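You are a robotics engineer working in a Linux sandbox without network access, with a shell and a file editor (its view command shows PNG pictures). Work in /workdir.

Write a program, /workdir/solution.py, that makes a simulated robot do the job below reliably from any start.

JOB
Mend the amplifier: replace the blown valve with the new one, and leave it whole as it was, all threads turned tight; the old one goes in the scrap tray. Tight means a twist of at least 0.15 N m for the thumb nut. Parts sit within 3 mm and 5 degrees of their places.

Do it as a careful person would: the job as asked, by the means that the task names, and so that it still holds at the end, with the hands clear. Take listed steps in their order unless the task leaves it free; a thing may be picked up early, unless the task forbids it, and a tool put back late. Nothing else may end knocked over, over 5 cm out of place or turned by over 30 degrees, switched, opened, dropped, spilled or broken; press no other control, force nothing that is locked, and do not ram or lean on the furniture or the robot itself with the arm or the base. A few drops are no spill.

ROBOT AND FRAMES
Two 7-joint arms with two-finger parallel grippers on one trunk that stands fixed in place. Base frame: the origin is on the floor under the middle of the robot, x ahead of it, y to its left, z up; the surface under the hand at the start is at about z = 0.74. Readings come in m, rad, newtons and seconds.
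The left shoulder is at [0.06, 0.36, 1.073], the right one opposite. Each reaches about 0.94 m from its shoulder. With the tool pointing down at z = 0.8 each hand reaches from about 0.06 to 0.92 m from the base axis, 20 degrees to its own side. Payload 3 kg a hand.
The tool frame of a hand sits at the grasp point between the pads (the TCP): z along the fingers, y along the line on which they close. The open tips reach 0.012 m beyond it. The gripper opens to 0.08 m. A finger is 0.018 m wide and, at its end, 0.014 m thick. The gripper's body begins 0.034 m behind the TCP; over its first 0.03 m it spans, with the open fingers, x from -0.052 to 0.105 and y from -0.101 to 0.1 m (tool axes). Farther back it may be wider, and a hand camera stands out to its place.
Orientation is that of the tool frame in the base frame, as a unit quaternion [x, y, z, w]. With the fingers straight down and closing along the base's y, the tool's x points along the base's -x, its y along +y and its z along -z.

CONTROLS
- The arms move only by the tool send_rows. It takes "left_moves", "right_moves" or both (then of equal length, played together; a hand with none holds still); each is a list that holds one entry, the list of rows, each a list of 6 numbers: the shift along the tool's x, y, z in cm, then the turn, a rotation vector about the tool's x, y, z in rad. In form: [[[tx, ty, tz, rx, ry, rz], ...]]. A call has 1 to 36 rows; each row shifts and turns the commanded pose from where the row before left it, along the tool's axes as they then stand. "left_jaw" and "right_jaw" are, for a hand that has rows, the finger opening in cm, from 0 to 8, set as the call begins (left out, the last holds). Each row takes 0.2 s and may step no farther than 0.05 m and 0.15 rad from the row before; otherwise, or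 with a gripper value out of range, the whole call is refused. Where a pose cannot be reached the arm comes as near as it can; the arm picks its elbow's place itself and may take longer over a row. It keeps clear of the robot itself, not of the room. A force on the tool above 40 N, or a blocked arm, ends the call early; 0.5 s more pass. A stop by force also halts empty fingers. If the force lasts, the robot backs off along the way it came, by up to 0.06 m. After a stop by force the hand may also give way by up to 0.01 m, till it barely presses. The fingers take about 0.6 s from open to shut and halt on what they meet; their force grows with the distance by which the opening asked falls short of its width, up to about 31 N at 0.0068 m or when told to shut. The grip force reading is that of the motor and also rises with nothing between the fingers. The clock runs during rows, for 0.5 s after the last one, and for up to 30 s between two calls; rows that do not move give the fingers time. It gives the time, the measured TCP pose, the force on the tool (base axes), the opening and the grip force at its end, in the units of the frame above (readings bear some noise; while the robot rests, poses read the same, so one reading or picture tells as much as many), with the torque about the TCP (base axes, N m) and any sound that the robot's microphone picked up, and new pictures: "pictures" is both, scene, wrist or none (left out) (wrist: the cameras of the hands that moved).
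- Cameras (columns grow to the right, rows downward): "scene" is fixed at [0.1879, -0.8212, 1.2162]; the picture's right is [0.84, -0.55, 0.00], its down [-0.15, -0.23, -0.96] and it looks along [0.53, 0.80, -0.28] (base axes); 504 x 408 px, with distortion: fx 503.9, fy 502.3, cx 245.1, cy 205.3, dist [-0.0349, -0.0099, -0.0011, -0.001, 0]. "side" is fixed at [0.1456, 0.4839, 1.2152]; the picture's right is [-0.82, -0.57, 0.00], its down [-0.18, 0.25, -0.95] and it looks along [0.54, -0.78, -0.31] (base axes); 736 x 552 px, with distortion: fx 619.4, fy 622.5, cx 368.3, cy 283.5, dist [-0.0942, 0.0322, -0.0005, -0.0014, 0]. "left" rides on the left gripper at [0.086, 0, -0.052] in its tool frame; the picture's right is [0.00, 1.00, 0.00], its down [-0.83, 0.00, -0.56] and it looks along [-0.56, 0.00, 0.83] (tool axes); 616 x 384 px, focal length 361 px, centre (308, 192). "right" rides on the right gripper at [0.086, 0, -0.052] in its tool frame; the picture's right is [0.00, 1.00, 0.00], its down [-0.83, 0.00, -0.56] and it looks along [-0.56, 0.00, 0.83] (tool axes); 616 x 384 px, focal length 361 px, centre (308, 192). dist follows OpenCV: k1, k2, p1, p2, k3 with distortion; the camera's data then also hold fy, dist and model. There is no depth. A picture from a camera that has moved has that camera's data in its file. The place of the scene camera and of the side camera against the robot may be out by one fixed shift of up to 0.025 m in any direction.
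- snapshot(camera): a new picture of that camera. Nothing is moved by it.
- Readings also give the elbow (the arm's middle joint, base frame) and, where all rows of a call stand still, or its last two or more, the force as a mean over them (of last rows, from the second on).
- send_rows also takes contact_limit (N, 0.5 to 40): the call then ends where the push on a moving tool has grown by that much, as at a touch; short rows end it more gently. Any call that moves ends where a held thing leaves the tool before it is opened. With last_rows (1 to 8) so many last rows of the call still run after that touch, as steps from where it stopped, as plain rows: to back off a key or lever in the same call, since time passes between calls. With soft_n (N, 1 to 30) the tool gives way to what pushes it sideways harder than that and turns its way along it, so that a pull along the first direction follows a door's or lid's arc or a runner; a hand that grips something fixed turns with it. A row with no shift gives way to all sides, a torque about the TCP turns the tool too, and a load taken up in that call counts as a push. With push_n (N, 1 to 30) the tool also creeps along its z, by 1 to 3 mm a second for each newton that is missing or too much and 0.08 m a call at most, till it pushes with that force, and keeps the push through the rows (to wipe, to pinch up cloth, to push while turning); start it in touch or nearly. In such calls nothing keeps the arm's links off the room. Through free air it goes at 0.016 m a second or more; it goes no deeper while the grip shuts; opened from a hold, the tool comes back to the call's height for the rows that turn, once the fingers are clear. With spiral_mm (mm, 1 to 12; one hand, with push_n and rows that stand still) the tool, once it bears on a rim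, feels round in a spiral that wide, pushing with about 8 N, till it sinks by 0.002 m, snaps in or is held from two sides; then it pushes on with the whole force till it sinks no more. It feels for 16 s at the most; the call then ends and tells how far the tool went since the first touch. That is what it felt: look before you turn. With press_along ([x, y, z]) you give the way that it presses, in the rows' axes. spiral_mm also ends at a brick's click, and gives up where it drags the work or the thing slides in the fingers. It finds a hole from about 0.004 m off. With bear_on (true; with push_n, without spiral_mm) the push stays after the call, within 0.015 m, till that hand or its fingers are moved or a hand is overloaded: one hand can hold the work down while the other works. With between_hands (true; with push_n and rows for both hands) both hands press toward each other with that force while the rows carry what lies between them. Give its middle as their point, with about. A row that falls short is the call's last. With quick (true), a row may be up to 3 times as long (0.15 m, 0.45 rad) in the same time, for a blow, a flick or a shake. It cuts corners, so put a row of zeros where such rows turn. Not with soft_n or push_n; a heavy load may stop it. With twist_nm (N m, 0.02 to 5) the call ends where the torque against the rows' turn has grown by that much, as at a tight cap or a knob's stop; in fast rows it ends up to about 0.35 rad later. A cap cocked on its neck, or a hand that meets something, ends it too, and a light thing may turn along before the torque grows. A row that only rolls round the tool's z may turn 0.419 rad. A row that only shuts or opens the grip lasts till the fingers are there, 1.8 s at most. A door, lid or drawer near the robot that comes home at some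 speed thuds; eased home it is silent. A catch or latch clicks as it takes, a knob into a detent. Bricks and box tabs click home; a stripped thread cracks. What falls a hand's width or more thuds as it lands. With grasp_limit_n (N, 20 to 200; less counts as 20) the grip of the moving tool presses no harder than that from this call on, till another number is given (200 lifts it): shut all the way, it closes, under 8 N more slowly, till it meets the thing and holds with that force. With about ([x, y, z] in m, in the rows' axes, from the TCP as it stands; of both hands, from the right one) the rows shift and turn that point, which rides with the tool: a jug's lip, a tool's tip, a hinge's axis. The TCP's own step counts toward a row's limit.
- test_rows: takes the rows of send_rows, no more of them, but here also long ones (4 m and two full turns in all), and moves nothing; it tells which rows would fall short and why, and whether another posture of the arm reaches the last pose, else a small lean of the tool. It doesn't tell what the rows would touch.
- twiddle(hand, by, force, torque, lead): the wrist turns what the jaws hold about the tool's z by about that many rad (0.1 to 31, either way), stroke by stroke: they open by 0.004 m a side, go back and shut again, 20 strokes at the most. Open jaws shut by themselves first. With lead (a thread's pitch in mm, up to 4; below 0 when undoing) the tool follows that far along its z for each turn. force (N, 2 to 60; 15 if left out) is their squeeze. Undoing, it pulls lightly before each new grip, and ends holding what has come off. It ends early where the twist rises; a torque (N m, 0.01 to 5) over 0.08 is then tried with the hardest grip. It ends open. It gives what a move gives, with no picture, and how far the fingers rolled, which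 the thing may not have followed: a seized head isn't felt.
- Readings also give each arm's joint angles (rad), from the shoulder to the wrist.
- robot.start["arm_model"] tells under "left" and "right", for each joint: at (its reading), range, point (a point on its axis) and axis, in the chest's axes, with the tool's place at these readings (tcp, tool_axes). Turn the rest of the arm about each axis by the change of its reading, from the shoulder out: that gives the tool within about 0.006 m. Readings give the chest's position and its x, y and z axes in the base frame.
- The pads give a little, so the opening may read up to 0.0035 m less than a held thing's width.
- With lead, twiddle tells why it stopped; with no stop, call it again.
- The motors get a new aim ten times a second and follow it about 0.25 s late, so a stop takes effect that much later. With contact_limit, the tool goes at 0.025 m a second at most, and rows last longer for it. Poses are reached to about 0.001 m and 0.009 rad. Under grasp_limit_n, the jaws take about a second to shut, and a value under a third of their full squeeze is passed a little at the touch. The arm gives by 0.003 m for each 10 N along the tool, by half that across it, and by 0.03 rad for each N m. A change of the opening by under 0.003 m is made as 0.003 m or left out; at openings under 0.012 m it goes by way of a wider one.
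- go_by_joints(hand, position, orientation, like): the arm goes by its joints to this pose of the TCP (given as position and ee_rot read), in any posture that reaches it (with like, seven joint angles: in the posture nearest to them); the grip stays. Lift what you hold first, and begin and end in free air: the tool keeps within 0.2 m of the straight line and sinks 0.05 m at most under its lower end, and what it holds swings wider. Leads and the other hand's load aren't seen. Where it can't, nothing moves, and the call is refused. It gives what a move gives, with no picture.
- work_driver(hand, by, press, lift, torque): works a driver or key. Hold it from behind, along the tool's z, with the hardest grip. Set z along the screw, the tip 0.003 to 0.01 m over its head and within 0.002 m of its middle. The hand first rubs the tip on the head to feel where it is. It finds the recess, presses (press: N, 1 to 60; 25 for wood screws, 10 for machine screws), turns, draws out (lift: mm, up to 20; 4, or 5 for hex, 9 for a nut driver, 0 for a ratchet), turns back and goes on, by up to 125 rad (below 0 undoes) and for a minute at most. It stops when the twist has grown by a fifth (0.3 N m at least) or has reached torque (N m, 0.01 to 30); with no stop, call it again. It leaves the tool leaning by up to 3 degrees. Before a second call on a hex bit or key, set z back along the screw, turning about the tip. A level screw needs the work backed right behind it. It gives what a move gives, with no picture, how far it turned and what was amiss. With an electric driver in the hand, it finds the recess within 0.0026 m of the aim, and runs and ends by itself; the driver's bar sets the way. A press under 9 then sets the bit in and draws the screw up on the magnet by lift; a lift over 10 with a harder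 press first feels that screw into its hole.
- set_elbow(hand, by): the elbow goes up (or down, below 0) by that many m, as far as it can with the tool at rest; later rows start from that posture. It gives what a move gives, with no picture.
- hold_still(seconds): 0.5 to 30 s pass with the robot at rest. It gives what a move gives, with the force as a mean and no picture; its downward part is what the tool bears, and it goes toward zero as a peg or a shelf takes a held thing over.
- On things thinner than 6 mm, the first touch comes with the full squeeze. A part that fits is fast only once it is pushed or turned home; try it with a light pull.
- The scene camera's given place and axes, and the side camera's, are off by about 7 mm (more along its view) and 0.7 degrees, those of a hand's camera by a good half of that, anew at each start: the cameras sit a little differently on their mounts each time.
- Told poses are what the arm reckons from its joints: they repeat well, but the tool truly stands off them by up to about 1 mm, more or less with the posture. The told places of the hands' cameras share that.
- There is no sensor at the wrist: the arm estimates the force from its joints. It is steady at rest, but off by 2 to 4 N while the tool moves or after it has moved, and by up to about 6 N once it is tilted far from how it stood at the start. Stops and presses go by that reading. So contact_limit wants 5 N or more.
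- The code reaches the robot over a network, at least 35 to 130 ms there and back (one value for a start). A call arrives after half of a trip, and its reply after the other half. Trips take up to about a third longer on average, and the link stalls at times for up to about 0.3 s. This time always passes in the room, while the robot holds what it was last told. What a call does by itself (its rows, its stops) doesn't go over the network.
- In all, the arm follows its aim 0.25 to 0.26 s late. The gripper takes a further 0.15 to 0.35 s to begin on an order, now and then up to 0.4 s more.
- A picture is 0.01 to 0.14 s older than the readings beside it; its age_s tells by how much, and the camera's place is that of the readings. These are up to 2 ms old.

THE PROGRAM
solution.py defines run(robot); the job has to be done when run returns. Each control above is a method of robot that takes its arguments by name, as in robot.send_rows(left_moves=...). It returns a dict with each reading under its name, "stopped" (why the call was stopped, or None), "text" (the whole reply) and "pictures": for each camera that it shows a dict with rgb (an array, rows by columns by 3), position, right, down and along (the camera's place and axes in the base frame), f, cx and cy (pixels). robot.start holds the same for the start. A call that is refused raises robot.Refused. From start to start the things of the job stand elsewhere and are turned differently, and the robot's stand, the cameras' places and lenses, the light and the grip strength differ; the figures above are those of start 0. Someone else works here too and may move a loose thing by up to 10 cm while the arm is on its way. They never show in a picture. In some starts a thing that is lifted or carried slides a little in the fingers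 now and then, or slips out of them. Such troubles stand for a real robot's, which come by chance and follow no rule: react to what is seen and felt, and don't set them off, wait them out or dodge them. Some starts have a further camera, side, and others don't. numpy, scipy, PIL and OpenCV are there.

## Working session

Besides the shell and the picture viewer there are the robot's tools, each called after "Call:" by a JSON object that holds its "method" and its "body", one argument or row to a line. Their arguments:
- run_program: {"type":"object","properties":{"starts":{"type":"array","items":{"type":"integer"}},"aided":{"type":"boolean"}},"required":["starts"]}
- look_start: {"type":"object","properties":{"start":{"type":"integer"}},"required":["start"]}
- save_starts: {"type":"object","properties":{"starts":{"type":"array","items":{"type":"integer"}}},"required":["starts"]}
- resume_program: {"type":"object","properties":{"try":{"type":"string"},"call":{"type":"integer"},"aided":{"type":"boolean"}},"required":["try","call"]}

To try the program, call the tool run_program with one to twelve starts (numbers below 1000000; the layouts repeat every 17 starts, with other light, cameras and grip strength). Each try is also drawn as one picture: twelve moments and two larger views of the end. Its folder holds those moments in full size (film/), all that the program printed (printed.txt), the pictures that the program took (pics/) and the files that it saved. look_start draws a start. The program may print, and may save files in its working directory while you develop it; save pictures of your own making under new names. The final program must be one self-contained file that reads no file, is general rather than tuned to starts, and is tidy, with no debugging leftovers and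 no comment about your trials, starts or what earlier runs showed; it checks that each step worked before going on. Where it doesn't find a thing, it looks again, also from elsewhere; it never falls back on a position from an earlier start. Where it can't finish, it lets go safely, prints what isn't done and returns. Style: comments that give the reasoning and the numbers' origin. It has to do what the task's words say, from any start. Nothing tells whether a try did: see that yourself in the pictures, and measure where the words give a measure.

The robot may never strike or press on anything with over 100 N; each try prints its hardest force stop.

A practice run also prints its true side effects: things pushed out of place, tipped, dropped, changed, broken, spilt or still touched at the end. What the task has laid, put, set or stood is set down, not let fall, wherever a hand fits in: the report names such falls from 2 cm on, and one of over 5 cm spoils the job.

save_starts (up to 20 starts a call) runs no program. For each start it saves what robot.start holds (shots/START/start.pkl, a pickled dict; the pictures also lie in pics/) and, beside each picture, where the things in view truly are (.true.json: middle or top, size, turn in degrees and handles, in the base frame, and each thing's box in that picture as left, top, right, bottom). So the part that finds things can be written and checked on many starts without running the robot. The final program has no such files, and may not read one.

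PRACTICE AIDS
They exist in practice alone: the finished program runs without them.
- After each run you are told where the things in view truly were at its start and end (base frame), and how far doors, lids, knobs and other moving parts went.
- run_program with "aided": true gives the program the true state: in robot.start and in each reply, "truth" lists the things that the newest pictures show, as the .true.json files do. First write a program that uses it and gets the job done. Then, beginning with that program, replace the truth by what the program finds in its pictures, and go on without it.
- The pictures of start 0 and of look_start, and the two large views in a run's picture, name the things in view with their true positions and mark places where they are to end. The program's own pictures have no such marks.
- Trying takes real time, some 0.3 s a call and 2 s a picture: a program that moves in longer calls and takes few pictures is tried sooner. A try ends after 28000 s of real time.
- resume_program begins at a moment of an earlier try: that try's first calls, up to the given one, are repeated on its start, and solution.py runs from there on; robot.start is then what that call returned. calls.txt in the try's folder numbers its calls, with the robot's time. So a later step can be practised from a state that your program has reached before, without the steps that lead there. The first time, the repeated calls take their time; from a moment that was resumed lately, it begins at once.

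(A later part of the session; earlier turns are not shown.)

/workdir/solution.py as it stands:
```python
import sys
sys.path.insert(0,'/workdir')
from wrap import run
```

```bash
cd /workdir && wc -l main.py wrap.py solution.py && sed -n 1,520p main.py
```

```text
 1191 main.py
   81 wrap.py
    3 solution.py
 1275 total
"""Replace an amplifier's blown valve, in the order that its leaflet gives.

Off come the two cage nuts, the cage, the retainer's nut and the retainer; the valve with the white
top is laid in the scrap tray; the spare goes in with its mark to the front; all goes back on.
Lengths are in m, angles in rad. The parts' sizes are their own; every place is found in pictures.
"""
import itertools
import math

import cv2
import numpy as np
from scipy.optimize import least_squares
from scipy.spatial.transform import Rotation

PI = math.pi
UP = np.array([0.0, 0.0, 1.0])
DOWN = np.diag([-1.0, 1.0, -1.0])  # the tool's axes with the fingers down, closing along y

# The amplifier. Its frame lies on the bench under the middle of the cage, its front towards -x.
BENCH = 0.74
CHASSIS_TOP = 0.050
CAGE_TOP = 0.175
RETAINER_SEAT = 0.140
VALVE_SEAT = 0.0515  # where the spigot of a seated valve ends
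STUD_Y = 0.101
SOCKET_Y = 0.045
THREAD = 0.006  # six turns of thread, under 4 mm of plain tip
PITCH = 0.001
SPARE_FOOT = BENCH + 0.008  # the spigot hangs in the holder's hole

REACH = 0.77  # level distance from a shoulder, fingers down, with 3 cm in hand
WRIST_MIDDLE = -0.785  # of the last joint's range
STROKE = 4.7  # leaves that joint 0.5 rad at either end


class Trouble(Exception):
    """A step did not work out."""


class Slipped(Trouble):
    """The thing is no longer between the fingers."""


# ---------------------------------------------------------------------------- geometry

def turn(vector):
    return Rotation.from_rotvec(vector).as_matrix()


def rz(angle):
    return turn([0, 0, angle])


def wrap(angle, period=2 * PI):
    return (angle + period / 2) % period - period / 2


def at(xy, z):
    return np.array([xy[0], xy[1], z], float)


def apart(a, b):
    """Level distance."""
    return math.hypot(a[0] - b[0], a[1] - b[1])


def ramp(x, zero, one):
    return np.clip((x - zero) / (one - zero), 0, 1).astype(np.float32)


class Pose:
    """A place and a set of axes; called on points, it takes them into the outer frame."""

    def __init__(self, p=(0, 0, 0), R=np.eye(3)):
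        self.p, self.R = np.array(p, float), R

    def __call__(self, points):
        return self.p + np.asarray(points) @ self.R.T

    def __matmul__(self, other):
        return Pose(self(other.p), self.R @ other.R)

    def inv(self):
        return Pose(-self.R.T @ self.p, self.R.T)

    def nudged(self, six):
        return self @ Pose(six[:3], turn(six[3:]))

    def raised(self, height):
        return Pose(self.p + height * UP, self.R)

    def level(self, z):
        return Pose(at(self.p, z), self.R)

    def turned(self, angle):
        return Pose(self.p, rz(angle) @ self.R)

    def turn_to(self, other):
        return Rotation.from_matrix(self.R.T @ other.R).as_rotvec()

    @property
    def yaw(self):
        return math.atan2(-self.R[0, 1], self.R[1, 1])

    @property
    def tilt(self):
        return math.acos(min(1.0, abs(self.R[2, 2])))


def tool(p, yaw, lean=0.0):
    """At yaw 0 the camera is on the robot's side; a lean lifts the camera's side."""
    return Pose(p, rz(yaw) @ turn([0, lean, 0]) @ DOWN)


def watching(target, yaw, distance):
    """The upright tool pose that has the target in the middle of the hand camera's picture."""
    pose = tool((0, 0, 0), yaw)
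    return Pose(target - pose(np.array([0.086, 0, -0.052]) + distance * np.array([-0.56, 0, 0.83])), pose.R)


def outline(width, length, r=0.0, centre=(0, 0), step=0.002):
    """Evenly spaced points round a rectangle with corners of radius r."""
    points = []
    for k, (sx, sy) in enumerate(((1, 1), (-1, 1), (-1, -1), (1, -1))):
        a = (k + np.linspace(0, 1, 16)) * PI / 2
        points += zip(sx * (width / 2 - r) + r * np.cos(a), sy * (length / 2 - r) + r * np.sin(a))
    points = np.array(points + points[:1])
    run = np.r_[0, np.cumsum(np.linalg.norm(np.diff(points, axis=0), axis=1))]
    n = 4 * round(run[-1] / step / 4)
    return np.stack([np.interp((np.arange(n) + 0.5) * run[-1] / n, run, c) for c in points.T], 1) + centre


def circle(diameter, centre=(0, 0), step=0.002):
    return outline(diameter, diameter, diameter / 2, centre, step)


def block(width, length, top, centre=(0, 0)):
    """Points that fill an upright block, 1 cm apart, for keeping the gripper off it."""
    axes = [np.linspace(a, b, 1 + math.ceil((b - a) / 0.01))
            for a, b in ((-width / 2, width / 2), (-length / 2, length / 2), (0, top))]
    return np.stack(np.meshgrid(*axes), -1).reshape(-1, 3) + at(centre, 0)


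# ---------------------------------------------------------------------------- seeing

class View:
    """A hand camera's picture, with the camera's place put right by its measured mounting error."""

    def __init__(self, picture, mount):
        self.rgb = picture["rgb"].astype(np.float32)
        self.told = Pose(picture["position"], np.array([picture[k] for k in ("right", "down", "along")]).T)
        self.camera = self.told.nudged(mount)
        self.f, self.centre = picture["f"], np.array([picture["cx"], picture["cy"]])
        # Ratios of the channels do not change with the light's strength.
        logs = np.log(cv2.GaussianBlur(self.rgb, (0, 0), 1) + 3)
        self.rg, self.gb = logs[..., 0] - logs[..., 1], logs[..., 1] - logs[..., 2]
        self.light = np.exp(logs[..., 1])
        self.usable = np.ones_like(self.light)
        self.usable[int(0.78 * len(self.rgb)):] = 0  # the fingers

    def project(self, points):
        q = (np.asarray(points) - self.camera.p) @ self.camera.R
        return self.centre + self.f * q[..., :2] / np.maximum(q[..., 2:], 1e-3)

    def sample(self, image, pixels):
        grid = np.asarray(pixels, np.float32)
        if grid.ndim == 2:
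            return self.sample(image, grid[None])[0]
        return cv2.remap(image, grid[..., 0], grid[..., 1], cv2.INTER_LINEAR)


def brass(view):
    """Brass has far less blue than green (log ratio near 1.1; the wooden bench has 0.35)."""
    return ramp(view.gb - 0.5 * view.rg, 0.22, 0.4)


def red(view):
    return ramp(view.rg - view.gb, 0.1, 0.3)


def dark_grey(view):
    return ramp(view.light, 160, 110) * ramp(view.rg + view.gb, 0.6, 0.4)


def beech(view):
    return ramp(view.rg, 0.15, 0.27) * ramp(view.rg, 0.65, 0.55) * ramp(view.gb, 0.8, 0.6) * ramp(view.light, 35, 55)


class Face:
    """The flat top of a thing: its outline and holes at a height over its foot, and its colour."""

    def __init__(self, height, colour, period, cell, *loops):
        self.height, self.colour, self.period, self.cell, self.loops = height, colour, period, cell, loops
        xy = np.vstack(loops)
        along = np.vstack([np.roll(loop, -1, 0) - np.roll(loop, 1, 0) for loop in loops])
        self.points = np.c_[xy, np.full(len(xy), height)]
        self.tangents = np.c_[along / np.linalg.norm(along, axis=1, keepdims=True), np.zeros(len(xy))]
        self.radius = np.linalg.norm(xy, axis=1).max()

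    def edges(self, eye):
        return self.points, self.tangents

    def kernels(self, yaw):
        """Templates for the colour within and for the edges' direction (as doubled angles)."""
        k, R = math.ceil(self.radius / self.cell) + 1, rz(yaw)[:2, :2]
        inside, cos, sin = np.zeros((3, 2 * k + 1, 2 * k + 1), np.float32)
        cv2.fillPoly(inside, [np.round(loop @ R.T / self.cell + k)[:, ::-1].astype(np.int32) for loop in self.loops], 1)
        cells = tuple(np.round(self.points[:, :2] @ R.T / self.cell + k).astype(int).T)
        a = 2 * (np.arctan2(self.tangents[:, 1], self.tangents[:, 0]) + yaw)
        np.add.at(cos, cells, -np.cos(a) / len(a))
        np.add.at(sin, cells, -np.sin(a) / len(a))
        return inside / inside.sum(), cos, sin


NUT = Face(0.014, brass, 0, 0.001, circle(0.0246, step=0.001), circle(0.0064, step=0.001))
CAGE = Face(0.125, dark_grey, PI, 0.003, outline(0.066, 0.236, step=0.003),
            *(circle(0.007, (0, y)) for y in (-STUD_Y, STUD_Y)))
RETAINER = Face(0.008, red, PI, 0.002, outline(0.034, 0.132), circle(0.007),
                *(circle(0.023, (0, y)) for y in (-SOCKET_Y, SOCKET_Y)))
TRAY = Face(0.035, red, PI, 0.003, outline(0.13, 0.11, 0.012, step=0.003))
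HOLDER = Face(0.022, beech, PI / 2, 0.002, outline(0.07, 0.07, 0.002))
DOME = np.array([0, 0, 0.078])  # the middle of a valve's top, which is a half ball
GLASS_R, BASE_R = 0.0143, 0.016


def valve_edges(eye):
    """What stands out of a valve whose glass is clear: the dark base and the dark top."""
    towards = math.atan2(eye[1], eye[0])
    parts = []
    a = towards + np.linspace(-1.2, 1.2, 25)
    out = np.stack([np.cos(a), np.sin(a), 0 * a], 1)
    for r, z in ((BASE_R - 0.0003, 0.015), (GLASS_R, 0.0735)):
        parts.append((r * out + z * UP, np.cross(UP, out)))
    graze = math.acos(min(1.0, BASE_R / max(apart(eye, DOME), 1e-6)))
    for a in (towards - graze, towards + graze):
        side = [[BASE_R * math.cos(a), BASE_R * math.sin(a), z] for z in np.linspace(0.017, 0.034, 12)]
        parts.append((np.array(side), np.tile(UP, (12, 1))))
    sight = (DOME - eye) / np.linalg.norm(DOME - eye)
    across = np.cross(sight, UP)
    across /= np.linalg.norm(across)
    a = np.linspace(0, PI, 36)[:, None]
    out = across * np.cos(a) + np.cross(across, sight) * np.sin(a)
    parts.append((DOME + GLASS_R * out, np.cross(sight, out)))
    return tuple(np.vstack(x) for x in zip(*parts))


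def held_cage_edges(eye):
    """From the hand only the plate's long sides show, and the foot of the handle's near end."""
    x = np.linspace(-0.004, 0.004, 16)
    end = np.stack([x, np.full(16, math.copysign(0.033, eye[1])), np.full(16, CAGE.height)], 1)
    near = (CAGE.points[:, 1] * np.sign(eye[1]) > -0.005) & (abs(CAGE.points[:, 1]) < 0.075)
    return np.vstack([CAGE.points[near], end]), np.vstack([CAGE.tangents[near], np.tile([1.0, 0, 0], (16, 1))])


def nearest_edges(view, points, tangents, reach):
    """For each point of a model, the plainest edge within reach pixels across it."""
    pixels = view.project(points)
    along = view.project(points + 1e-4 * tangents) - pixels
    along /= np.linalg.norm(along, axis=1, keepdims=True) + 1e-12
    normal = along[:, ::-1] * [1, -1]
    steps = np.arange(-reach - 1.5, reach + 1.6, 0.5)
    line = pixels[:, None] + steps[:, None] * normal[:, None]
    profile = sum(view.sample(view.rgb, line + k * along[:, None]) for k in (-1, 0, 1)) / 3
    slope = np.linalg.norm(profile[:, 4:] - profile[:, :-4], axis=2)
    steps, before, peak, after = steps[3:-3], slope[:, :-2], slope[:, 1:-1], slope[:, 2:]
    peak = peak * (peak >= before) * (peak > after)
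    best = np.arange(len(peak)), np.argmax(peak * np.exp(-0.5 * (steps / reach) ** 2), 1)
    before, peak, after = before[best], peak[best], after[best]
    offset = steps[best[1]] + 0.25 * np.clip((before - after) / np.minimum(before - 2 * peak + after, -1e-6), -1, 1)
    seen = np.minimum(view.sample(view.usable, line[:, 0]), view.sample(view.usable, line[:, -1])) > 0.99
    # Steps of under 3 grey levels are grain; from 20 on an edge is beyond doubt.
    return pixels + offset[:, None] * normal, normal, seen * ramp(peak, 3, 20), seen


def fit(view, edges, frame, play, local=Pose(), reaches=(5, 3, 2)):
    """Lay a model's edges on the picture's by shifting and turning its frame.

    play says how far each of the six motions is to be expected (0: not at all). The pose that
    is returned has support: the share of its edge points that the picture bears out.
    """
    play = np.array(play, float)
    basis = np.diag(play)[play > 0]
    x = np.zeros(len(basis))
    for reach in reaches:
        pose = frame.nudged(x @ basis) @ local
        points, tangents = edges(pose.inv()(view.camera.p))
        pixels, normal, weight, seen = nearest_edges(view, pose(points), tangents @ pose.R.T, reach)

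        def miss(x):
            return ((view.project(frame.nudged(x @ basis)(local(points))) - pixels) * normal).sum(1)

        error = miss(x)
        J = np.stack([(miss(x + 1e-3 * d) - error) * 1e3 for d in np.eye(len(x))], 1)
        for _ in range(4):
            w = weight / (1 + (error / (0.3 * reach)) ** 2)
            step = -np.linalg.solve(J.T * w @ J + np.eye(len(x)), J.T * w @ error + x)
            x, error = x + step, error + J @ step
    pose = frame.nudged(x @ basis) @ local
    pose.support = (weight * (abs(error) < 1.2)).sum() / max(seen.sum(), 0.5 * len(points))
    return pose


def search(view, face, centre, radius, count=4):
    """Poses of a face whose thing stands at centre's height within radius of it, the best first.

    The picture is redrawn as seen from straight above at the face's height, where the face has
    its true size and shape from whatever side the camera looks.
    """
    n = round((radius + face.radius) / face.cell) + 3
    axis = np.arange(-n, n + 1) * face.cell
    X, Y = np.meshgrid(axis + centre[0], axis + centre[1], indexing="ij")
    pixels = view.project(np.stack([X, Y, np.full_like(X, centre[2] + face.height)], -1))
    seen = cv2.erode(view.sample(view.usable, pixels), np.ones((3, 3)))
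    top = cv2.GaussianBlur(view.sample(view.rgb, pixels), (0, 0), 0.8)
    gx, gy = cv2.Sobel(top, -1, 0, 1) / 4, cv2.Sobel(top, -1, 1, 0) / 4
    xx, yy, xy = (gx * gx).sum(2), (gy * gy).sum(2), (gx * gy).sum(2)
    weight = seen / (xx + yy + 14 ** 2)  # all edges well over 14 grey levels count alike
    maps = view.sample(face.colour(view), pixels) * seen, (xx - yy) * weight, 2 * xy * weight
    best, yaws = np.zeros((2, *seen.shape))
    for yaw in np.arange(0, face.period, 1.5 * face.cell / face.radius) if face.period else [0]:
        colour, cos, sin = (cv2.filter2D(m, -1, k, borderType=cv2.BORDER_CONSTANT)
                            for m, k in zip(maps, face.kernels(yaw)))
        score = colour * (cos + sin)
        yaws[score > best] = yaw
        best = np.maximum(best, score)
    best[np.hypot(X - centre[0], Y - centre[1]) > radius] = 0
    found = []
    for _ in range(count):
        i = np.unravel_index(best.argmax(), best.shape)
        if best[i] < 0.25:
            break
        pose = fit(view, face.edges, Pose((X[i], Y[i], centre[2]), rz(yaws[i])),
                   (0.01, 0.01, 0, 0, 0, 0.1 * bool(face.period)))
        pose.score = best[i]
        if pose.support > 0.5:
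            found.append(pose)
        best[np.hypot(X - X[i], Y - Y[i]) < face.radius] = 0
    return found


def dome_light(view, valve):
    """The middling brightness of a valve's top; a mirror's few highlights do not count."""
    spots = np.vstack([circle(d) for d in (0.006, 0.012, 0.018)])
    return float(np.median(view.sample(view.light, view.project(valve(DOME) + spots @ view.camera.R.T[:2]))))


def upright_valve(view, guess):
    return fit(view, valve_edges, guess, (0.005, 0.005, 0, 0, 0, 0), reaches=(8, 5, 3, 2))


def search_spare(view, centre, radius):
    """Holders in which a valve with a dark top stands."""
    found = []
    for holder in search(view, HOLDER, at(centre, BENCH), radius, count=8):
        valve = upright_valve(view, holder.level(SPARE_FOOT))
        wood = np.median(view.sample(view.light, view.project(holder(HOLDER.points * [0.85, 0.85, 1]))))
        if valve.support > 0.5 and apart(valve.p, holder.p) < 0.008 and dome_light(view, valve) < 0.7 * wood:
            valve.score = holder.score * valve.support
            found.append(valve)
    return sorted(found, key=lambda pose: -pose.score)


def mark_yaw(view, valve):
    """The valve's yaw by the white stripe on its base (0: stripe towards -x), or None."""
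    eye = view.camera.p - valve.p
    a = math.atan2(eye[1], eye[0]) + np.radians(np.arange(-75, 76))
    rings = [valve.p + np.stack([BASE_R * np.cos(a), BASE_R * np.sin(a), 0 * a + z], 1) for z in (0.019, 0.023, 0.027, 0.031)]
    # The stripe, 14 degrees wide, runs up the whole base, which a glint does not.
    light = np.min(view.sample(view.light, view.project(np.array(rings))), 0)
    flank = np.maximum(light[:-30], light[30:])
    i = int(np.argmax((light[15:-15] + 5) / (flank + 5)))
    if light[i + 15] + 5 < 1.4 * (flank[i] + 5):
        return None
    weight = np.maximum(light[i:i + 31] - (light[i + 15] + flank[i]) / 2, 0)
    return wrap(float(weight @ a[i:i + 31] / weight.sum()) + PI)


def bare_bench(view, X, Y):
    """Which cells of the bench's plane lie in a wide, even, bright stretch with nothing on it."""
    image = cv2.GaussianBlur(view.rgb, (0, 0), 1.5)
    logs, grey = np.log(image + 25), image.mean(2)
    slope = np.sqrt((cv2.Sobel(logs, -1, 1, 0) ** 2 + cv2.Sobel(logs, -1, 0, 1) ** 2).max(2)) / 8
    even = (slope < 0.022) & (grey > 0.5 * np.percentile(grey, 80))  # the floor is far darker
    even = cv2.erode(even * view.usable, np.ones((3, 3)))
    cells = view.sample(even, view.project(np.stack([X, Y, np.full_like(X, BENCH)], -1))) > 0.99
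    cells = cv2.morphologyEx(cells.astype(np.uint8), cv2.MORPH_OPEN, np.ones((5, 5), np.uint8))
    _, labels, stats, _ = cv2.connectedComponentsWithStats(cells, connectivity=4)
    wide = stats[:, cv2.CC_STAT_AREA] * (X[1, 0] - X[0, 0]) ** 2 > 0.04  # more than any thing's top
    return wide[labels] & (labels > 0)


# ---------------------------------------------------------------------------- moving

class Hand:
    """One arm: straight moves to absolute poses, moves till touch, and its camera."""

    def __init__(self, robot, readings, name):
        self.robot, self.readings, self.name = robot, readings, name
        self.side = 1 if name == "left" else -1
        self.shoulder = (0.06, 0.36 * self.side)
        self.rest = tool((0.3, 0.62 * self.side, 1.15), 0)
        self.aim = self.pose  # rows count from the commanded pose, so it is kept track of
        self.mount = np.zeros(6)  # the camera's error on its mount
        self.amp = None  # the amplifier's frame as this arm reckons it
        self.load = None

    def read(self, key):
        return self.readings[f"{self.name}_{key}"]

    @property
    def pose(self):
        return Pose(self.read("position"), Rotation.from_quat(self.read("ee_rot")).as_matrix())

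    def call(self, control, **arguments):
        reply = getattr(self.robot, control)(**arguments)
        self.readings.update(reply)
        return reply

    def look(self):
        return View(self.call("snapshot", camera=self.name)["pictures"][self.name], self.mount)

    def distance(self, p):
        return apart(p, self.shoulder)

    def easy_yaw(self, p):
        """The tool's yaw at which the last joint stands about in its middle."""
        return math.atan2(p[1] - self.shoulder[1], p[0] - self.shoulder[0]) - self.side

    def send(self, rows, jaw=None, free=False, **options):
        """Play rows; free says that nothing is touched, so the measured pose tells the aim."""
        if jaw is not None:
            options[f"{self.name}_jaw"] = 100 * jaw
        for first in range(0, len(rows), 36):
            batch, start = np.array(rows[first:first + 36], float), self.aim
            for row in batch:
                self.aim = self.aim.nudged(row * [0.01, 0.01, 0.01, 1, 1, 1])
            reply = self.call("send_rows", **{f"{self.name}_moves": [batch.tolist()]}, **options)
            pose, way = self.pose, self.aim.p - start.p
            if "row's line" in (reply["stopped"] or "") and way @ way > 1e-12:
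                self.aim = Pose(start.p + way * (way @ (pose.p - start.p)) / (way @ way), self.aim.R)
            elif reply["stopped"] or "push_n" in options:
                self.aim = pose
            elif free:  # small differences are mostly the joints' friction, large ones a row that fell short
                shift, twist = self.aim.inv()(pose.p), self.aim.turn_to(pose)
                self.aim = self.aim.nudged(np.r_[shift * (1 if np.linalg.norm(shift) > 0.003 else 0.4),
                                                 twist * (1 if np.linalg.norm(twist) > 0.025 else 0.4)])
            if self.load and self.read("opening") < self.load.width - 0.005:
                part, self.load = self.load, None
                raise Slipped(f"the {part.name} slipped out of the fingers")
            if reply["stopped"]:
                break
        return reply

    @staticmethod
    def line(start, goal, step):
        twist, way = start.turn_to(goal), goal.p - start.p
        n = max(1, math.ceil(max(np.linalg.norm(way) / step, np.linalg.norm(twist) / 0.145)))
        return [np.r_[100 * way @ start.R @ turn(twist * i / n) / n, twist / n] for i in range(n)]

    @staticmethod
    def rolls(angle):
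        n = math.ceil(abs(angle) / 0.41)
        return [[0, 0, 0, 0, 0, angle / n] for _ in range(n)]

    def routes(self, goal, step):
        """Ways to a pose; an upright tool may turn either way round, the wrist's easier way first."""
        start, change = self.aim, wrap(goal.yaw - self.aim.yaw)
        if abs(change) < 0.3 or max(start.tilt, goal.tilt) > 0.3:
            yield self.line(start, goal, step)
        if max(start.tilt, goal.tilt) > 0.3:
            return
        swing = self.easy_yaw(goal.p) - self.easy_yaw(start.p)
        wrist = self.read("joint angles")[6] - WRIST_MIDDLE
        most = min(2.5, 0.14 * np.linalg.norm(goal.p - start.p) / step)
        for angle in sorted(change + 2 * PI * np.arange(-1, 2), key=lambda a: abs(wrist + self.side * (a - swing)))[:2]:
            rest = angle - np.clip(angle, -most, most)
            yield self.rolls(-rest) + self.line(start @ Pose(R=rz(-rest)), goal, step)
            yield self.line(start, goal @ Pose(R=rz(rest)), step) + self.rolls(-rest)

    def in_reach(self, rows):
        rows = np.array(rows[:36], float).tolist()
        return "every row is in reach" in self.robot.test_rows(**{f"{self.name}_moves": [rows]})["text"]

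    def move(self, goal, step=0.045, jaw=None, exact=False):
        """Go through free air and make sure of arriving; exact takes out the last half millimetre."""
        routes = list(itertools.islice(self.routes(goal, step), 5))
        rows = next((r for r in routes if len(r) < 3 or self.in_reach(r)), routes[0])
        stopped = self.send(rows, jaw, free=True)["stopped"]
        for _ in range(3):
            off, askew = np.linalg.norm(goal.p - self.pose.p), np.linalg.norm(self.pose.turn_to(goal))
            if stopped or off < (0.0005 if exact else 0.003) and askew < (0.005 if exact else 0.03):
                break
            if exact:
                self.aim = self.pose
            stopped = self.send(next(self.routes(goal, step)), free=True)["stopped"]
        if stopped or np.linalg.norm(goal.p - self.pose.p) > 0.004 or np.linalg.norm(self.pose.turn_to(goal)) > 0.05:
            raise Trouble(f"the {self.name} hand did not get to {goal.p.round(3)}: {stopped or 'out of reach'}")

    def travel(self, goal, jaw=None, exact=False):
        """Up, across over the tallest thing (the cage's handle, 0.2 m) with 2 cm to spare, and down."""
        safe = BENCH + 0.22 + (self.load.hang if self.load else 0.012)
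        if apart(goal.p, self.aim.p) > 0.02 or np.linalg.norm(self.aim.turn_to(goal)) > 0.2:
            if self.aim.p[2] < safe - 0.004:
                self.move(self.aim.level(safe), 0.03)
            self.move(goal.level(max(safe, goal.p[2])), jaw=jaw)
            if goal.p[2] >= safe and not exact:
                return
        self.move(goal, 0.025, jaw, exact)

    def lower(self, goal, beyond=0.0, step=0.002, limit=6):
        """Go down to a pose, or by beyond past it, till a touch; tells how far above it that ends.

        The force reading wanders by some 4 N in motion, so an early stop is tried once more.
        """
        for _ in range(2):
            stopped = self.send(self.line(self.aim, goal.raised(-beyond), step), contact_limit=limit)["stopped"]
            if not stopped or self.pose.p[2] - goal.p[2] < 0.003:
                break
            self.send(self.line(self.aim, self.aim.raised(0.002), step))
        return self.pose.p[2] - goal.p[2]
```

```bash
cd /workdir && cat wrap.py solution.py dev.py sheet.py
```

```text
"""dev only: logs calls, saves pictures and truth"""
import sys,pickle,traceback,inspect,time,math
import numpy as np, cv2
import main
class Proxy:
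    def __init__(s,robot):
        s.r=robot; s.start=robot.start; s.Refused=robot.Refused; s.n=0; s.log=open('log.txt','w',buffering=1); s.job=None; s.truth=[]; s.t=0; s.calls=0
    def where(s):
        out=[]; f=sys._getframe(2)
        while f:
            if f.f_code.co_filename.endswith('main.py') and f.f_code.co_name not in('call','send','run','<lambda>','<genexpr>'): out.append(f.f_code.co_name)
            f=f.f_back
        return '>'.join(out[::-1])
    def __getattr__(s,name):
        def f(**kw):
            rep=getattr(s.r,name)(**kw); s.calls+=1; w=s.where()
            if name=='test_rows':
                if 'every row' not in rep['text']: print(f'#{s.calls} REACH',w,rep['text'][:200],file=s.log)
                return rep
            s.t=rep.get('t',s.t)
            if name=='snapshot':
                cam=kw['camera']; p=dict(rep['pictures'][cam]); s.truth=rep.get('truth') or []
                p['png']=cv2.imencode('.png',p.pop('rgb'))[1]; p['truth']=s.truth; p['where']=w; p['t']=s.t; p['call']=s.calls
                if cam in('left','right'):
                    h=[h for h in s.job.hands if h.name==cam][0]
                    p.update(tcp=h.pose.p,R=h.pose.R,opening=h.read('opening'),hand=cam,mount=h.mount,load=h.load and h.load.name,held=h.load and (h.load.held.p,h.load.held.R),amp=h.amp and (h.amp.p,h.amp.R))
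                fn=f"p{s.n:03d}_{cam}_{'-'.join(w.split('>')[:-1][-2:])}.pkl"; s.n+=1
                pickle.dump(p,open(fn,'wb')); print(f'#{s.calls} t={s.t:.0f} PIC {fn}',file=s.log)
                return rep
            h=kw.get('hand') or ('left' if 'left_moves' in kw else 'right'); g=lambda k:rep.get(f'{h}_{k}')
            P=main.Pose(g('position'),main.Rotation.from_quat(g('ee_rot')).as_matrix())
            ex=' | '.join(l for l in rep['text'].split('\n') if not l.startswith(('left','right','chest','t:','stops so')))
            ex=ex.replace("the force on the tool changed by as much as was asked; the commanded pose now lies on the row's line, as far along as the tool got",'touch')
            o={k:v for k,v in kw.items() if not k.endswith('moves') and k!='hand'}
            print(f"#{s.calls} t={s.t:.0f} {h[0]} {w} {o or ''} p={g('position')} yaw={P.yaw:.3f} q7={g('joint angles')[6]:.2f} el={g('elbow')[2]:.2f} F={g('ft_force')} Tz={g('torque')[2]} o={g('opening')} g={g('finger_force')} {ex[:300]}",file=s.log)
            return rep
        return f
KIND={'nut':'thumb nut','cage':'valve cage','retainer':'valve retainer','blown valve':'blown valve','new valve':'valve','scrap tray':'scrap tray'}
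def kind(part): return KIND['nut' if part.name.endswith('nut') else part.name]
def compare(px,part,pose):
    hz={'thumb nut':.007,'valve cage':.0745,'valve retainer':.004,'valve':.046,'blown valve':.046,'scrap tray':.0175}[kind(part)]
    c=pose((0,0,hz)); T=[t for t in px.truth if t['name']==kind(part)]
    out=f'{part.name} at {c.round(4).tolist()} yaw {math.degrees(pose.yaw):.1f} tilt {math.degrees(pose.tilt):.1f}'
    if T:
        t=min(T,key=lambda t:np.linalg.norm(t['centre']-c)); out+=f" ERR {((c-t['centre'])*1e3).round(1).tolist()} yaw {main.wrap(math.degrees(pose.yaw)-t['yaw']-90,360):.1f} truetilt {t['tilt']}"
    return out
def attach(px):
    J=main.Job; say=lambda *a:print('   ',*a,file=px.log)
    def after(name,fn):
        if not hasattr(J,name): return
        raw=J.__dict__[name]; st=isinstance(raw,staticmethod); old=raw.__func__ if st else raw
        def new(*a,**k):
            r=old(*a,**k)
            try: fn(r,*(a if st else a[1:]),**k)
            except Exception: traceback.print_exc(file=px.log)
            return r
        setattr(J,name,staticmethod(new) if st else new)
    init=J.__init__
    def newinit(s,robot): px.job=s; init(s,robot)
    J.__init__=newinit
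    after('sight',lambda r,view,part,*a,**k:say('SIGHT',compare(px,part,r) if r else f'{part.name} none; truth '+str([(t['centre'],t['tilt']) for t in px.truth if t['name']==kind(part)])))
    def held(tag):
        def f(r,hand,part,*a,**k):
            d=part.held@part.first_held.inv()
            say(tag,compare(px,part,hand.pose@part.held),f'sup0 {part.first_seen.support:.2f} slid',(d.p*1e3).round(1).tolist(),np.degrees(main.Pose().turn_to(d)).round(1).tolist())
        return f
    after('take_hold',held('HOLD')); after('check_hold',held('CHECK'))
    after('read_mark',lambda r,hand,part:say('MARK',compare(px,part,part.pose)))
    after('calibrate',lambda r,hand:say('CAL',hand.name,(hand.mount*1e3).round(1).tolist(),hand.amp.p.round(4).tolist(),round(math.degrees(hand.amp.yaw),2),[t['centre'] for t in px.truth if t['name']=='valve cage']))
    after('free_spot',lambda r,part,*a:say('SPOT',part.name,part.hand.name,r.p.round(3).tolist(),round(r.yaw,2)))
    oldinit=main.Trouble.__init__
    def tinit(s,*a): oldinit(s,*a); say('TROUBLE',*a)
    main.Trouble.__init__=tinit
def run(robot):
    px=Proxy(robot); attach(px); t0=time.process_time()
    try: main.run(px)
    except Exception: traceback.print_exc(file=px.log); print(traceback.format_exc()[-300:])
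    print(f'cpu {time.process_time()-t0:.0f}',file=px.log)
    try:
        for c in('scene',): px.snapshot(camera=c)
    except Exception: pass
import sys
sys.path.insert(0,'/workdir')
from wrap import run
import pickle,glob,cv2,numpy as np
from main import *
import main
def load(f,mount=None):
    p=pickle.load(open(f,'rb'))
    if 'png' in p: p['rgb']=cv2.imdecode(p['png'],1)
    v=View(p,p.get('mount',np.zeros(6)) if mount is None else mount); v.truth=p.get('truth') or []; v.name=f; v.meta=p
    v.tool=Pose(p['tcp'],np.array(p['R'])) if 'R' in p and 'tcp' in p else None
    return v
def tr(v,name): return [t for t in v.truth if t['name']==name]
def crop(v,pose,edges,size=240,pad=12,text='',gamma=0.7):
    P,T=edges(pose.inv()(v.camera.p)); m=v.project(pose(P)); uv,n,w,seen=nearest_edges(v,pose(P),T@pose.R.T,2); e=((m-uv)*n).sum(1)
    ok=(m[:,0]>0)&(m[:,0]<616)&(m[:,1]>0)&(m[:,1]<384)
    if not ok.any(): return np.zeros((size,size,3),np.uint8)
    c=(m[ok].min(0)+m[ok].max(0))/2; r=(m[ok].max(0)-m[ok].min(0)).max()/2+pad; k=size/2/r
    M=np.array([[k,0,size/2-k*c[0]],[0,k,size/2-k*c[1]]])
    im=cv2.warpAffine((255*(v.rgb/255)**gamma).astype(np.uint8)[:,:,::-1],M,(size,size),flags=cv2.INTER_CUBIC).copy()
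    for q,ww,ee in zip(m,w,e):
        cv2.circle(im,tuple(np.round(np.clip(M@[*q,1],-1e4,1e4)).astype(int)),1,(0,255,0) if ww>0.3 and abs(ee)<1.2 else (0,0,255),-1)
    cv2.putText(im,text,(2,12),0,0.42,(255,255,0),1)
    return im
def grid(ims,cols,out='v/o.png'):
    ims=list(ims)
    while len(ims)%cols: ims.append(np.zeros_like(ims[0]))
    cv2.imwrite(out,np.vstack([np.hstack(ims[i:i+cols]) for i in range(0,len(ims),cols)]))
np.set_printoptions(precision=2,suppress=True,linewidth=200)
import sys,glob,pickle,cv2,numpy as np
def sheet(files,out,cols=2,sc=1.5):
    ims=[]
    for f in files:
        p=pickle.load(open(f,'rb')) if f.endswith('pkl') else None
        im=cv2.imread(f) if p is None else (p['rgb'] if 'rgb' in p else cv2.imdecode(p['png'],1))[:,:,::-1]
        im=cv2.resize(im,(int(616*sc),int(384*sc)),interpolation=cv2.INTER_CUBIC if sc>1 else cv2.INTER_AREA).copy()
        cv2.putText(im,f.split('/',1)[-1][-40:],(5,15),0,0.5,(0,255,0),1)
        ims.append(im)
    while len(ims)%cols: ims.append(np.zeros_like(ims[0]))
    cv2.imwrite(out,np.vstack([np.hstack(ims[i:i+cols]) for i in range(0,len(ims),cols)]))
if __name__=='__main__':
    sheet(sys.argv[3:],'v/o.png',int(sys.argv[1]),float(sys.argv[2]))
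```

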